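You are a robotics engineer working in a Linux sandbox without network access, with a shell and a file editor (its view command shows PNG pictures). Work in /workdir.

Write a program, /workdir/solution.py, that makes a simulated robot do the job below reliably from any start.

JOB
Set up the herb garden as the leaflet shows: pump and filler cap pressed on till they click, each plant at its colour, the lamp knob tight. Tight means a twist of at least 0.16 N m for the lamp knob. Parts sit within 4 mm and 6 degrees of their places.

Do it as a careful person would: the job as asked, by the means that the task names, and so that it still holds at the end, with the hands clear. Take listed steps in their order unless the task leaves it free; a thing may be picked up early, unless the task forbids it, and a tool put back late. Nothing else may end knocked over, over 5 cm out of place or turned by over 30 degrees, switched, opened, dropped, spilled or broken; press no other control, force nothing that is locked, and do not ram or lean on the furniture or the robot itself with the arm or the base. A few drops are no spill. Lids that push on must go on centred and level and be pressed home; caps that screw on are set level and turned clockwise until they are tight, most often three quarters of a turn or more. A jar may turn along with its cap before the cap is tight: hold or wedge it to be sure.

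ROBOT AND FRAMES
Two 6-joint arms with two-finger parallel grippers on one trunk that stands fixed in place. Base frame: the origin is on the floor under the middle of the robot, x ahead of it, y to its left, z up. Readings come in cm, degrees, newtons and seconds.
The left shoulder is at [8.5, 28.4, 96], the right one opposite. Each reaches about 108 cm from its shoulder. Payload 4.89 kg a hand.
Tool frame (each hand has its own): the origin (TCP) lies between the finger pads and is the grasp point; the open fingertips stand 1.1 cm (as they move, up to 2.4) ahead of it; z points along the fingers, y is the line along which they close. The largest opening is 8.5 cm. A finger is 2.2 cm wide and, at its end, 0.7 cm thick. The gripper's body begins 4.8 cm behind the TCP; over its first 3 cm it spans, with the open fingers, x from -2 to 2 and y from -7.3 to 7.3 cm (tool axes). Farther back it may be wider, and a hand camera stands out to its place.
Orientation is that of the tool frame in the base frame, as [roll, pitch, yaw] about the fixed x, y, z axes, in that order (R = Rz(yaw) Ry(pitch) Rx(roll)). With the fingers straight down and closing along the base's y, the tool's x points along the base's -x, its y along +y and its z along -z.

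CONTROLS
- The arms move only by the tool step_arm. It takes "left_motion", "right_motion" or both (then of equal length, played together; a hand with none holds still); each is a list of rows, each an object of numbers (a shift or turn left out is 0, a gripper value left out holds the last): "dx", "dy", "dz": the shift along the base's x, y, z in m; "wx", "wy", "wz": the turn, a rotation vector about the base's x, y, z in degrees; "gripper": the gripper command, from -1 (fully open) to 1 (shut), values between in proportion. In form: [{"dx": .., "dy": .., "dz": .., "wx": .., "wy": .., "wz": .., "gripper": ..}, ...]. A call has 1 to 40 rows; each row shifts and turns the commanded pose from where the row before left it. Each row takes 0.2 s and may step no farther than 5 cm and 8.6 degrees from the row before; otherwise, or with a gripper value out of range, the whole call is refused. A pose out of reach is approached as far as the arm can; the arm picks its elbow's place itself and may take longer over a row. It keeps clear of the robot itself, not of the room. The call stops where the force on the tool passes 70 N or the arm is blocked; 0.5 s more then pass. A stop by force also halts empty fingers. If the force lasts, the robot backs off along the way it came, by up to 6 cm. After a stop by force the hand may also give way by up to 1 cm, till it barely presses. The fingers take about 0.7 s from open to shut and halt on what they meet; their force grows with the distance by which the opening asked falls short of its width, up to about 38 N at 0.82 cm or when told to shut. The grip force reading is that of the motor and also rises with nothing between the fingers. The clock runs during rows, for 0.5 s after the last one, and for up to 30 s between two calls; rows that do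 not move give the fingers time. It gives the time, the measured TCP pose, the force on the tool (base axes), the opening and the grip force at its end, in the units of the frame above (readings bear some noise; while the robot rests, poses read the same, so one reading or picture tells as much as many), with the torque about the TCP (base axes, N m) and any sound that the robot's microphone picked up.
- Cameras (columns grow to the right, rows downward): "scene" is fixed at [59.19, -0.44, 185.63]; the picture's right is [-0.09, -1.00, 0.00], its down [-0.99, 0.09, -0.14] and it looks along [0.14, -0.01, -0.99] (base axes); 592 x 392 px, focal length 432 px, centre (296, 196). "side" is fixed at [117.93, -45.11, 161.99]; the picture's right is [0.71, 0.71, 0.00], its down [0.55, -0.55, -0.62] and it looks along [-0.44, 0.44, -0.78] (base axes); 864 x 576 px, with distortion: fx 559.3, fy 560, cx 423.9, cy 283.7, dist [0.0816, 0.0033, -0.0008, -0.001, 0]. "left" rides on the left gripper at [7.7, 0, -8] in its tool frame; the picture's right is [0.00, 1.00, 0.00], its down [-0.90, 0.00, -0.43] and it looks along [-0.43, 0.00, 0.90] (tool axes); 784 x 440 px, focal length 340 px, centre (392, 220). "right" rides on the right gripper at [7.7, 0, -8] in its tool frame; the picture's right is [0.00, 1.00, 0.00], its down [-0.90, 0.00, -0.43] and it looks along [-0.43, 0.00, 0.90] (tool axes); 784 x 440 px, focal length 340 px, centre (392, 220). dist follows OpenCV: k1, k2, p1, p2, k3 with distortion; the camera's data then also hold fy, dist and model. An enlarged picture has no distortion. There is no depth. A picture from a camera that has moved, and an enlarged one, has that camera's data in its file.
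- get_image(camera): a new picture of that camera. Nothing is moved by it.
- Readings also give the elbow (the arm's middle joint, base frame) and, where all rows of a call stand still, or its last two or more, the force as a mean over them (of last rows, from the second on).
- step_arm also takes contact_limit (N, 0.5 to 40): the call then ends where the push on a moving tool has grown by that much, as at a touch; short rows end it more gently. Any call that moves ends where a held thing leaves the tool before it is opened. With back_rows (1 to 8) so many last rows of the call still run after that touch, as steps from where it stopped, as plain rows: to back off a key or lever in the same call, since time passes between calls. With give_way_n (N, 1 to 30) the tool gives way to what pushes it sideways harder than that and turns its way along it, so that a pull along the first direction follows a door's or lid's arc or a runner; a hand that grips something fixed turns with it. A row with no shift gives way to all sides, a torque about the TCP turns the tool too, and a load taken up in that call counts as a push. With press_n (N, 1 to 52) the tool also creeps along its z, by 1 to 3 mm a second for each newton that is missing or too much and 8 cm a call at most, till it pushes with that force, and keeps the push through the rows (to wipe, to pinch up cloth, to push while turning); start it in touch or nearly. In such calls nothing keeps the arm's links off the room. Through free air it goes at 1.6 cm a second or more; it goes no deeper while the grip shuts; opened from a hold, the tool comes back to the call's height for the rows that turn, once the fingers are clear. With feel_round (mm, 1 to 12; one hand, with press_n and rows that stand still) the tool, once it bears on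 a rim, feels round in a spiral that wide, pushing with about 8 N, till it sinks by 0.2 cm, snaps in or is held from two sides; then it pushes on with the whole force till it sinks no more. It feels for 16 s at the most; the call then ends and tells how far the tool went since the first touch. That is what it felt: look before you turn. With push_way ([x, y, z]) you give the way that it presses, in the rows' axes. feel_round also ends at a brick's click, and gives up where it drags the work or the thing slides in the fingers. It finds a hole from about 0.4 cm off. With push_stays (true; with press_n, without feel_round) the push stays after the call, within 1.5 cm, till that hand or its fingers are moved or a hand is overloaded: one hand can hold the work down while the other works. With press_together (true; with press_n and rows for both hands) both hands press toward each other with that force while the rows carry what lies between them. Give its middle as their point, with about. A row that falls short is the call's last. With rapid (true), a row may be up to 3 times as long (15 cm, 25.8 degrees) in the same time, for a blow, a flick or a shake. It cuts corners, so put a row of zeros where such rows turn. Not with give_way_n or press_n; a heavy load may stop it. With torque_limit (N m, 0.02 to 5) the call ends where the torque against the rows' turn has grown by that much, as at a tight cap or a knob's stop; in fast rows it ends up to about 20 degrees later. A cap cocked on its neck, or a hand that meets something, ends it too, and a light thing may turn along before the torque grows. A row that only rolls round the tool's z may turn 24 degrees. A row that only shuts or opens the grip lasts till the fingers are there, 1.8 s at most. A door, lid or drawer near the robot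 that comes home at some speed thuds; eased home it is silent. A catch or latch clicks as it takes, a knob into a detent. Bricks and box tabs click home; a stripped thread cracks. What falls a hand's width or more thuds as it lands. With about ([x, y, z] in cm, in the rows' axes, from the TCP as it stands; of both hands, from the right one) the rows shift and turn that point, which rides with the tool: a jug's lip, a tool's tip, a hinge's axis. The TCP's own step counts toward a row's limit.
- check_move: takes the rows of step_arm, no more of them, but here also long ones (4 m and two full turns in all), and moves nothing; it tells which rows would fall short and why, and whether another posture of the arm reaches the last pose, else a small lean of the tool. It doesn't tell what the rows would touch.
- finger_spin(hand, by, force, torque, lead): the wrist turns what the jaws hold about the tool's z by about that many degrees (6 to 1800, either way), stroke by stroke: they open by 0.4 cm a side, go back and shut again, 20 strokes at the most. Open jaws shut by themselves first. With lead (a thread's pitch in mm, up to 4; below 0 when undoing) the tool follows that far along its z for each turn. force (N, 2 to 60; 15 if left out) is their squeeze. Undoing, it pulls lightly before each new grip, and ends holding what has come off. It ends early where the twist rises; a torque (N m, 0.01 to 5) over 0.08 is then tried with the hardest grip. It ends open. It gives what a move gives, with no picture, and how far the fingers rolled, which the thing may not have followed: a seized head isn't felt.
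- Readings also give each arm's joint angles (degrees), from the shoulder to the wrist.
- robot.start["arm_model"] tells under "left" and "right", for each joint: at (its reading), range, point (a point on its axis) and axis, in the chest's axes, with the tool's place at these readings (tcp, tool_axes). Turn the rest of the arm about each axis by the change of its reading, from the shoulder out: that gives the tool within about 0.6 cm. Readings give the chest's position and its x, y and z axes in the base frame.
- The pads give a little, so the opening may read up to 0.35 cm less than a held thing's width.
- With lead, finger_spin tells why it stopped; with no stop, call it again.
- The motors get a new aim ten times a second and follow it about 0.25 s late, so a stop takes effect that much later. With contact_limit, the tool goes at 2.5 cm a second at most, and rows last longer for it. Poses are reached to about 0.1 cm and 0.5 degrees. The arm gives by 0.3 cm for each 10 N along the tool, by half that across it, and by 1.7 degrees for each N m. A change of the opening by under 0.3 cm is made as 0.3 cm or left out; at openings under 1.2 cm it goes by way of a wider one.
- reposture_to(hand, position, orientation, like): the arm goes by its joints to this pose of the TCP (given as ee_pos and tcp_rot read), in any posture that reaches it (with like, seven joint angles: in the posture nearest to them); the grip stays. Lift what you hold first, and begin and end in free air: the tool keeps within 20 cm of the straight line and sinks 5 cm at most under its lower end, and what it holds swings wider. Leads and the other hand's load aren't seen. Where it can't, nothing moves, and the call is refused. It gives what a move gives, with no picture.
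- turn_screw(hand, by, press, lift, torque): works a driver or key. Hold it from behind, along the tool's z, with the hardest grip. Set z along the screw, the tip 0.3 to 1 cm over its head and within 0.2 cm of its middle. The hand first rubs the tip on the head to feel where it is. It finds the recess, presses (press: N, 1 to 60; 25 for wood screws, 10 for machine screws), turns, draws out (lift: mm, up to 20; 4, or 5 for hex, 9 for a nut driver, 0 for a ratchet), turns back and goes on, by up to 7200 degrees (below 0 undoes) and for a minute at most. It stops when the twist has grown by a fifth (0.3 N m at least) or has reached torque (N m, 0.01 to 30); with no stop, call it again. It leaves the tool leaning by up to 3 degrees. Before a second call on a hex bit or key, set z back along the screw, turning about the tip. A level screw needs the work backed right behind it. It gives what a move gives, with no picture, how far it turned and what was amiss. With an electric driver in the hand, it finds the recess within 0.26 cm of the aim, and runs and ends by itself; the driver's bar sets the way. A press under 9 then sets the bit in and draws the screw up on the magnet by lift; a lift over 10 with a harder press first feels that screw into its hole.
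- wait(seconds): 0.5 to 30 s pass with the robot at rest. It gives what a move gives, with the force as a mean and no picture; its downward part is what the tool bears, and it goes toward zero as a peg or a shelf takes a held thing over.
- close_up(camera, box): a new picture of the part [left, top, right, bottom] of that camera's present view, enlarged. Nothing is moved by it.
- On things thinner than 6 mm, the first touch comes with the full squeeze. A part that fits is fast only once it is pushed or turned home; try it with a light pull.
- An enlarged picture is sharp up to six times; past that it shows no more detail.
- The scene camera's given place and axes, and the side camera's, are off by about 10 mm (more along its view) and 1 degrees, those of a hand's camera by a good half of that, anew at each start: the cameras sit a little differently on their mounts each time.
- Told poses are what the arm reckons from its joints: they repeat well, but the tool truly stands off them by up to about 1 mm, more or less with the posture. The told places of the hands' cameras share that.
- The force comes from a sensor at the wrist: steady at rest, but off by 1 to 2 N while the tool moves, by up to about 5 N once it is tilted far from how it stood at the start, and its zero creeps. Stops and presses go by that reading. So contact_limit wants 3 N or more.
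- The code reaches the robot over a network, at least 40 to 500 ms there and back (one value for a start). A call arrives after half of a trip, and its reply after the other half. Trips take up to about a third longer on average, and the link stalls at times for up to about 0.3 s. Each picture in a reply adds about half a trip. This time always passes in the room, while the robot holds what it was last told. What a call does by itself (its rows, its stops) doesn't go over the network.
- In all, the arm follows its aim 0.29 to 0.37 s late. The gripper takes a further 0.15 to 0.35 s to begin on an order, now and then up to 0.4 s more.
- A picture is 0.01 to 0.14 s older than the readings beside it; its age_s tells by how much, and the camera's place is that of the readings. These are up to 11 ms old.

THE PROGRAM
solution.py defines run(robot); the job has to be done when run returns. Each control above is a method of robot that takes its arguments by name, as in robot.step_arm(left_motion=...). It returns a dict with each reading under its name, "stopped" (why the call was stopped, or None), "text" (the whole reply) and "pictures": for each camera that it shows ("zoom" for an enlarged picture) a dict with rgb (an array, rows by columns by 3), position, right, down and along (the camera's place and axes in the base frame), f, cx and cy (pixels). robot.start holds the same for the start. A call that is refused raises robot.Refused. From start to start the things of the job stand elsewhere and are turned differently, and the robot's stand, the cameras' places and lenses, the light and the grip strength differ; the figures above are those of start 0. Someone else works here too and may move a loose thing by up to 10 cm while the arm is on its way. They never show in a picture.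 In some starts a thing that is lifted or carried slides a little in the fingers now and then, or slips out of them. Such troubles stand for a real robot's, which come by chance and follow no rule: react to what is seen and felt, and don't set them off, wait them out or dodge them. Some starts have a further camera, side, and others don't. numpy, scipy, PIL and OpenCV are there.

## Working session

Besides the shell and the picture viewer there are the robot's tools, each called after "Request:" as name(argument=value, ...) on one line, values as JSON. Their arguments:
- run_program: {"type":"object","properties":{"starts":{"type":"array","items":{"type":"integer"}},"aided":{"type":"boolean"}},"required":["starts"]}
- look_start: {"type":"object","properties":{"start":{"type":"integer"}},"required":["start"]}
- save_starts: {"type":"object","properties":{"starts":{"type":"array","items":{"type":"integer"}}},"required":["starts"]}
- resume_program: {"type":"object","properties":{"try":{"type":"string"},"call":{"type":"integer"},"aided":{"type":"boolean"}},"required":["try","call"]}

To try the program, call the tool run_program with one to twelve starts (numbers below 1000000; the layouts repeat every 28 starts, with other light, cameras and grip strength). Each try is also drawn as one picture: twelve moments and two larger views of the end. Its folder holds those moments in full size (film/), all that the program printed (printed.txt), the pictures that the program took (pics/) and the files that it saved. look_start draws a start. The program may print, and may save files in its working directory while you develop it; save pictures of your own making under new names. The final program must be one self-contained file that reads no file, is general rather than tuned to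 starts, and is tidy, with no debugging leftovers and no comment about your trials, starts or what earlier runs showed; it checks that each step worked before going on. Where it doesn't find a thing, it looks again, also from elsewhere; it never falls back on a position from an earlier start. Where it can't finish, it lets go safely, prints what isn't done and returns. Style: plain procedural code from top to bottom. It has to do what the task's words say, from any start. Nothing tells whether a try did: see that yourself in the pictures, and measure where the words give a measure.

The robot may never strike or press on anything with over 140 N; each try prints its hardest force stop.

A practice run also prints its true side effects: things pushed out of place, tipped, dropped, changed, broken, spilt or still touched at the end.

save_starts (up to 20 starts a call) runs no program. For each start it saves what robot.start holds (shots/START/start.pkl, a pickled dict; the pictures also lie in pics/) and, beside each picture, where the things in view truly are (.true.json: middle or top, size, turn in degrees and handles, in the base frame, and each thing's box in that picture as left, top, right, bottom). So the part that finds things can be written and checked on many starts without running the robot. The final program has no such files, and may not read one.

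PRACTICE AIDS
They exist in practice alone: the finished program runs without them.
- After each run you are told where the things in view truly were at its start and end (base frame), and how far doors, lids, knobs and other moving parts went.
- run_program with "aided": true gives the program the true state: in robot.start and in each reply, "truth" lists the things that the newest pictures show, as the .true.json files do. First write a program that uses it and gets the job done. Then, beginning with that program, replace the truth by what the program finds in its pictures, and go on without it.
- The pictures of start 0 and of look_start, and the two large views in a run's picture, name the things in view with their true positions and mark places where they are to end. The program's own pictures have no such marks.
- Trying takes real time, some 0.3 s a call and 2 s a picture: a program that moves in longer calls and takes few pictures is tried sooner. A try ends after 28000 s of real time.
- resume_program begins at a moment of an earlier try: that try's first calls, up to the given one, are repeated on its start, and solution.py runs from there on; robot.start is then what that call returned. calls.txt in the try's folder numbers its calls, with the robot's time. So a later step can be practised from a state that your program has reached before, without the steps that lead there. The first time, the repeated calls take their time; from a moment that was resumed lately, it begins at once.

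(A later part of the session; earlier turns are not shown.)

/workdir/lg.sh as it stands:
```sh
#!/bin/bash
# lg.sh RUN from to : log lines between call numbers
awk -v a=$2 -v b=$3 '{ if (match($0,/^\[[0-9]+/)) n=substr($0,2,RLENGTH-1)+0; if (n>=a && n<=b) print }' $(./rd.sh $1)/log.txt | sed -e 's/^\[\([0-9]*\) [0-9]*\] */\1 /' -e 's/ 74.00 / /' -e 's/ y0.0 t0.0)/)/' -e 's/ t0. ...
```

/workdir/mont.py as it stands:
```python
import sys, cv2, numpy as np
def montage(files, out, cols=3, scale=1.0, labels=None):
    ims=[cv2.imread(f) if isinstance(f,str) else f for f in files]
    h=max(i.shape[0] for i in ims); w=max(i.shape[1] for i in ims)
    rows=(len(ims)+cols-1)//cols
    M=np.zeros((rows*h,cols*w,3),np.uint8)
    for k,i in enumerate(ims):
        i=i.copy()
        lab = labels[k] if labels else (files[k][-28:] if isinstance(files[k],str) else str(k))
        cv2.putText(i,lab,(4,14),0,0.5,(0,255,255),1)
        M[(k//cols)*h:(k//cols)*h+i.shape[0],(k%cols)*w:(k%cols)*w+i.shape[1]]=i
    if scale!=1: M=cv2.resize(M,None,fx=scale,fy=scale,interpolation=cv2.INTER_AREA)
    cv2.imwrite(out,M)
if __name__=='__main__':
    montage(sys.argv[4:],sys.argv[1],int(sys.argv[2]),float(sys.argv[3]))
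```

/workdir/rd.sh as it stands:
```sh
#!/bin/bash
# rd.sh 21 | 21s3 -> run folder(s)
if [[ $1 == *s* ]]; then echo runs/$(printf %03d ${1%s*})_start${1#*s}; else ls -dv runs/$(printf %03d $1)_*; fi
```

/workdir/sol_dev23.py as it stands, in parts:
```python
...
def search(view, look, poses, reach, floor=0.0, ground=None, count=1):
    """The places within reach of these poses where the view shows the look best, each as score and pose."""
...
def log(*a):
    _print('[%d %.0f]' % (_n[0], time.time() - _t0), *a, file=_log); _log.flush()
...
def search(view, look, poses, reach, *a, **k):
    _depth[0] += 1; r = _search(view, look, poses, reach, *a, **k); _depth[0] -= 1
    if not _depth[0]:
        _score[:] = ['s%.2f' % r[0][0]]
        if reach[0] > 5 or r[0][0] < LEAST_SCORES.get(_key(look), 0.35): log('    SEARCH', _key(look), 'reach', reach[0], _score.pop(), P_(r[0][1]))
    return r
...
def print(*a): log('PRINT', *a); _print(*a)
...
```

```bash
cd /workdir; ./lg.sh 23s9 287 317 150 | grep -v "fit \(deck\|block\|knob\|lamp\|cap\)" | cut -c1-150; ./lg.sh 23s7 66 70 220; python3 show.py 23s9 307 310 291 297 cols=2 scale=.8
```

```text
287 . 1 r 94.15 -26.04 78.04 y-0.4 l0.4 F -0.3 0.8 -0.1 M -0.14 -0.04 -0.01 w 4.12  
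287 HOLD dome 1 94.15 -26.04 78.02 y-0 l0 slack 2.7 w 4.12
288 . 2 r 94.15 -26.02 79.16 y-0.4 l0.4 F -0.2 0.4 -0.8 M -0.08 -0.03 0.00 w 4.12  
289 . 16 r 79.01 -2.00 90.10 y7.7 l0.3 F -0.5 -0.1 -0.1 M 0.02 -0.07 0.00 w 4.12  
290 TRUTH clear dome [79.0, -2.0, 87.6] -97.0 tilt 0
290 fit dome  (78.74 -1.96 86.06 y7.7 t0.3) q0.58 d -0.25 0.04 0.00
290 fit dome  (78.91 -1.97 85.90 y7.7 t0.3) q0.66 d 0.17 -0.01 -0.16
290 grip 0.24 0.08 4.02 part (78.74 -1.96 86.06 y7.7 t0.3)
291 . 3 r 79.11 -1.92 88.68 y7.3 l0.3 F -0.1 0.0 -0.2 M -0.01 -0.01 0.00 w 4.12  
292 . 29 r 79.25 -1.92 87.14 y7.3 l0.3 F -0.1 0.6 -0.1 M -0.09 0.00 0.00 w 4.08 {'contact_limit': 4} STOP 17 (right) as much as was asked; the command
292 lower: high by 1.10
293 . 10 r 79.03 -1.77 84.69 y7.2 l1.4 F -0.2 -0.3 1.7 M -0.09 -0.09 0.00 w 4.12 {'press_n': 9, 'feel_round': 4} the right tool went since the first t
294 . 1 r 79.04 -1.77 84.87 y7.2 l1.4 F -0.5 -0.1 -0.6 M -0.04 -0.09 0.00 w 4.12  
295 . 1 r 79.04 -1.77 84.88 y7.2 l1.4 F -0.7 0.4 -0.6 M -0.06 -0.11 0.00 w 5.32  
296 . 9 r 79.11 -1.56 92.87 y7.2 l1.4 F -0.4 0.3 -0.3 M -0.05 -0.06 0.00 w 5.32  
297 TRUTH clear dome [78.8, -1.9, 83.8] -98.0 tilt 0
297 fit dome  (78.86 -1.80 82.00 y7.4) q0.55 d -0.03 0.09 0.00
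297 SEARCH dome reach 1.5 s0.37 (78.90 -1.77 82.00 y7.4)
297 fit dome  (78.86 -1.80 82.00 y7.4) q0.52 d -0.03 -0.03 0.00
297 INSTALLED dome 1 0.00 0.00 0.00 0.00
297 ===== dome 1 call 297 t 715.0
298 . 9 r 90.97 -16.17 85.92 y0.1 l12.0 F 0.0 0.5 -0.6 M -0.09 -0.03 -0.01 w 5.32  
299 fit dome  (92.92 -16.08) q0.88 d 0.03 0.02 0.00
299 fit dome  (92.92 -16.08) q0.90 d -0.00 -0.00 0.00
300 . 3 r 91.67 -16.09 83.01 y0.1 l12.0 F 0.0 1.0 -0.1 M -0.17 -0.02 -0.03 w 5.32  
301 . 19 r 92.67 -16.07 78.12 y0.1 l12.0 F 0.5 0.4 0.0 M -0.08 0.07 -0.02 w 5.28 {'contact_limit': 7} 
302 . 1 r 92.67 -16.08 78.15 y-0.4 l12.0 F 0.0 0.1 0.0 M -0.05 0.01 0.01 w 4.08  
302 HOLD dome 2 92.67 -16.08 78.13 y-0 l12 slack 6.7 w 4.08
303 . 2 r 92.67 -16.08 79.32 y-0.4 l12.0 F -0.2 0.7 -0.8 M -0.13 -0.04 -0.02 w 4.08  
304 . 22 r 92.58 -15.99 95.56 y-0.4 l11.9 F 0.5 0.2 -0.1 M -0.06 0.05 -0.02 w 3.88  STOP 6 (right hand): the held thing left the tool; the commanded p
304 PRINT dome 2: the part slipped out of the fingers
305 . 1 r 92.59 -15.99 95.55 y-0.5 l11.8 F 0.4 0.3 -0.2 M -0.06 0.03 0.00 w 5.28  
306 . 4 r 91.39 -15.95 101.41 y-0.5 l11.9 F -0.1 0.7 -0.2 M -0.11 -0.01 -0.02 w 5.28  
307 . 8 r 90.93 -16.02 86.01 y0.1 l11.9 F 0.1 0.3 -0.2 M -0.06 0.01 0.00 w 5.28  
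308 TRUTH clear dome [97.8, -22.7, 75.8] -179.0 tilt 180
308 fit dome  (92.92 -16.08) q0.00 d 0.00 0.00 0.00
308 SEARCH dome reach 3.5 s0.67 (95.54 -21.58)
308 fit dome  (95.20 -21.04) q0.09 d -0.34 0.53 0.00
308 fit dome  (92.92 -16.08) q0.00 d 0.00 0.00 0.00
308 SEARCH dome reach 13 s0.68 (95.92 -21.83)
308 fit dome  (95.92 -21.83) q0.00 d 0.00 0.00 0.00
308 fit dome  (92.92 -16.08) q0.00 d 0.00 0.00 0.00
308 SEARCH dome reach 3.5 s0.67 (95.54 -21.58)
308 fit dome  (95.20 -21.04) q0.09 d -0.34 0.53 0.00
308 fit dome  (92.92 -16.08) q0.00 d 0.00 0.00 0.00
308 SEARCH dome reach 13 s0.68 (95.92 -21.83)
308 fit dome  (95.92 -21.83) q0.00 d 0.00 0.00 0.00
309 . 7 r 89.41 -16.05 96.05 y0.1 l0.2 F -0.3 0.4 -0.4 M -0.05 -0.05 0.00 w 5.28  
310 fit dome  (92.92 -16.08) q0.00 d 0.00 0.00 0.00
310 SEARCH dome reach 3.5 s0.00 (93.67 -15.95)
310 fit dome  (93.67 -15.95) q0.00 d 0.00 0.00 0.00
310 fit dome  (92.92 -16.08) q0.00 d 0.00 0.00 0.00
310 SEARCH dome reach 15 s0.88 (98.17 -22.83)
310 fit dome  (98.04 -22.67) q0.59 d -0.12 0.15 0.00
310 MOVED dome 2 92.9 -16.1 -> 98.0 -22.7
311 . 8 r 96.18 -22.76 85.93 y0.1 l11.7 F 0.0 0.6 -0.2 M -0.11 -0.01 0.00 w 5.28  
312 fit dome  (98.33 -22.46) q0.48 d 0.29 0.21 0.00
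312 fit dome s0.82 (98.33 -22.46) q0.55 d 0.03 0.09 0.00
312 fit dome  (98.33 -22.45) q0.54 d -0.00 0.00 0.00
312 fit dome s0.83 (98.32 -22.46) q0.52 d -0.00 0.12 0.00
313 . 3 r 96.98 -22.40 83.01 y-0.4 l12.4 F 0.2 0.4 -0.1 M -0.07 0.01 -0.01 w 5.28  
314 . 19 r 98.03 -22.46 78.05 y0.1 l11.8 F -0.2 0.6 0.3 M -0.12 -0.02 0.00 w 5.28 {'contact_limit': 7} 
315 . 1 r 98.02 -22.46 78.06 y0.1 l11.8 F -0.3 0.6 0.5 M -0.10 -0.04 0.00 w 4.2  
315 HOLD dome 2 98.02 -22.46 78.04 y0 l12 slack 3.1 w 4.2
316 . 2 r 98.01 -22.47 79.31 y0.1 l11.8 F 0.3 0.4 -0.3 M -0.08 0.04 -0.03 w 4.2  
317 . 24 r 75.61 20.85 90.05 y7.1 l11.9 F 0.2 0.6 0.2 M -0.11 0.03 -0.01 w 4.2  
66 . 19 l 69.54 1.17 77.36 y-18.9 l3.9 F -0.1 -0.3 0.4 M 0.05 -0.01 0.00 w 4.51 {'contact_limit': 7} 
67 . 1 l 69.56 1.18 77.38 y-18.9 l4.1 F 0.2 0.3 0.9 M -0.05 -0.01 -0.01 w 2.89  
67 HOLD deck 69.56 1.18 77.34 y-19 l4 slack 18.8 w 2.89
68 . 2 l 69.55 1.16 78.58 y-18.9 l4.1 F -3.7 1.5 12.4 M 0.09 -0.15 0.01 w 2.26  
68 PRINT deck: the part slipped out of the fingers
69 . 1 l 69.58 1.14 78.56 y-18.9 l4.2 F -0.2 0.0 0.0 M -0.01 -0.02 0.00 w 4.51  
70 . 4 l 69.17 1.37 84.53 y-18.9 l4.2 F -0.3 -0.3 -0.3 M 0.04 -0.06 0.00 w 4.51  Traceback (most recent call last):
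  File "/workdir/show.py", line 25, in <module>
    p=load(run)[int(j)]; v=restore(p); im=overlay(v,[] if 'plain' in o else [d for d in p['drawn'] if d[0] in LOOKS],k,'plain' not in o)
      ~~~~~~~~~^^^^^^^^
KeyError: 307
```

View /workdir/v/a.png

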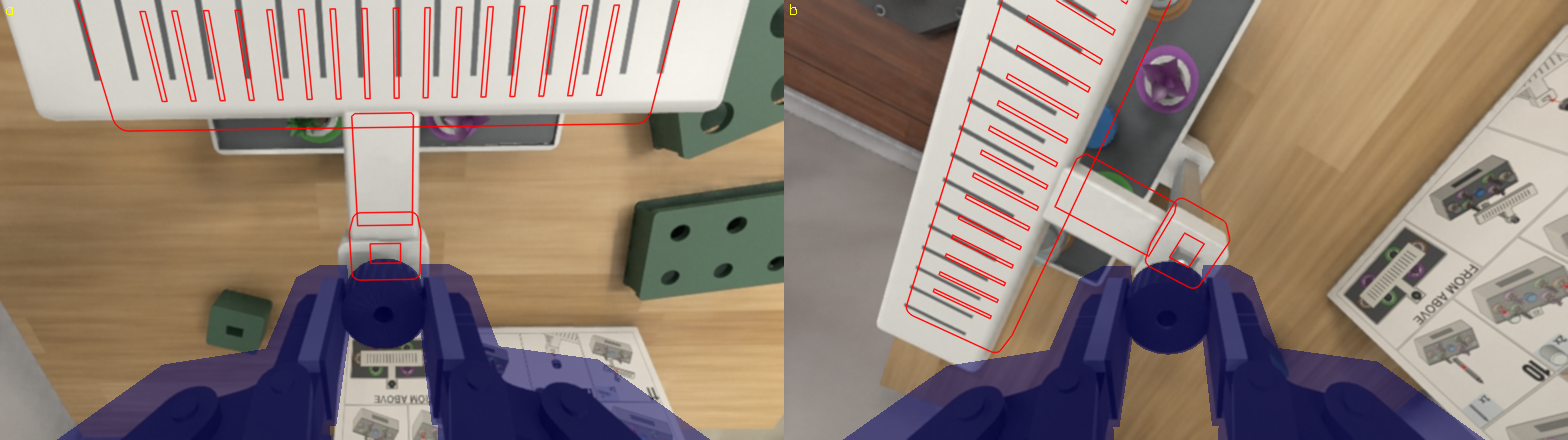

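```bash
cd /workdir; cat > gs.py <<'EOF'
import re,glob,sys,collections,numpy as np
D=collections.defaultdict(list)
for f in sum([sorted(glob.glob(f'runs/{int(r):03d}*/log.txt')) for r in sys.argv[1:]],[]):
    L=open(f).read().split('\n')
    for i,l in enumerate(L):
        if re.search(r'\]   grip ',l):
            fs=[];j=i-1
            while ' fit ' in L[j]: fs.insert(0,L[j]); j-=1
            k=re.search(r'fit ([a-z ]+?)  ',fs[0])[1]; tag=f[5:-8].replace('_start','s').lstrip('0')+':'+l[1:].split()[0]
            P=[(float(re.search(r' q([\d.]+)',x)[1]),np.array(x.split(' d ')[1].split(),float),float(re.search(r' t([\d.]+)\)',x)[1])) for x in fs]
            D[k].append((tag,P))
for k,v in D.items():
    q=np.array([p[0][0] for _,p in v]); d=np.array([np.linalg.norm(p[0][1]) for _,p in v])
    print(k,len(v),'q',np.percentile(q,[0,25,50]).round(2),'d',np.percentile(d,[50,75,100]).round(2),' | '.join('%s q%.2f d%.2f->q%.2f dz%.2f t%.0f'%(t,p[0][0],np.linalg.norm(p[0][1]),p[1][0],p[1][1][2],p[1][2]) for t,p in v if len(p)>1 and p[1][0]>p[0][0]+.1))
EOF
python3 gs.py 21 23; python3 show.py 23s9 308 310 290 318 cols=2 scale=.8
```

```text
pump 10 q [0.84 0.9  0.92] d [0.07 0.11 0.13] 
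deck 11 q [0.79 0.96 1.  ] d [0.05 0.09 0.16] 
cap 10 q [0.85 0.88 0.94] d [0.08 0.1  0.15] 
basket 60 q [0.77 0.96 1.  ] d [0.05 0.08 0.16] 
basil 19 q [0.3  0.63 0.73] d [0.24 0.32 0.56] 21s2:190 q0.68 d0.21->q0.98 dz0.12 t6 | 21s2:204 q0.67 d0.33->q0.98 dz0.13 t2 | 21s3:190 q0.67 d0.33->q0.94 dz0.17 t6 | 21s3:204 q0.73 d0.13->q0.98 dz0.13 t4 | 21s4:209 q0.38 d0.20->q0.95 dz0.11 t10 | 21s5:190 q0.74 d0.31->q0.92 dz0.08 t6 | 23s0:193 q0.30 d0.56->q0.93 dz0.24 t10 | 23s10:194 q0.38 d0.56->q0.97 dz0.31 t10 | 23s6:191 q0.76 d0.25->q0.95 dz0.15 t6 | 23s6:207 q0.75 d0.24->q0.98 dz0.09 t2 | 23s7:205 q0.36 d0.23->q0.98 dz0.01 t5 | 23s7:219 q0.74 d0.19->q1.00 dz0.01 t5 | 23s8:190 q0.65 d0.32->q0.95 dz0.08 t5 | 23s8:204 q0.87 d0.30->q1.00 dz0.04 t2 | 23s9:203 q0.61 d0.42->q0.93 dz0.15 t5
rosemary 18 q [0.74 0.9  0.92] d [0.21 0.23 0.25] 23s0:222 q0.74 d0.22->q1.00 dz0.12 t3
seed plug 18 q [0.55 0.76 0.78] d [0.05 0.09 0.17] 23s10:265 q0.62 d0.09->q0.97 dz0.14 t3 | 23s7:262 q0.74 d0.05->q0.95 dz-0.03 t2 | 23s8:261 q0.64 d0.04->q1.00 dz-0.06 t2 | 23s9:260 q0.55 d0.10->q1.00 dz-0.06 t2
dome 24 q [0.34 0.51 0.66] d [0.1  0.23 0.69] 21s5:277 q0.69 d0.09->q0.79 dz0.07 t0 | 21s5:290 q0.64 d0.06->q0.75 dz0.09 t0 | 23s0:295 q0.51 d0.69->q0.67 dz-0.46 t0 | 23s6:280 q0.63 d0.00->q0.76 dz0.07 t0 | 23s9:318 q0.47 d0.22->q0.68 dz0.18 t0 | 23s9:325 q0.51 d0.25->q0.77 dz0.15 t0 | 23s9:337 q0.42 d0.21->q0.64 dz0.21 t0 | 23s9:344 q0.45 d0.26->q0.67 dz0.40 t0 | 23s9:351 q0.34 d0.54->q0.78 dz0.42 t0 | 23s9:363 q0.48 d0.21->q0.69 dz0.16 t0
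post 8 q [0.54 0.74 0.88] d [0.17 0.22 0.33] 21s2:308 q0.75 d0.33->q0.99 dz0.10 t0 | 21s3:306 q0.71 d0.21->q0.94 dz0.08 t1 | 23s8:310 q0.54 d0.24->q0.99 dz0.03 t0
lamp 8 q [0.81 0.98 0.98] d [0.05 0.07 0.17] 
knob 8 q [0.96 0.98 1.  ] d [0.11 0.14 0.16] 
```

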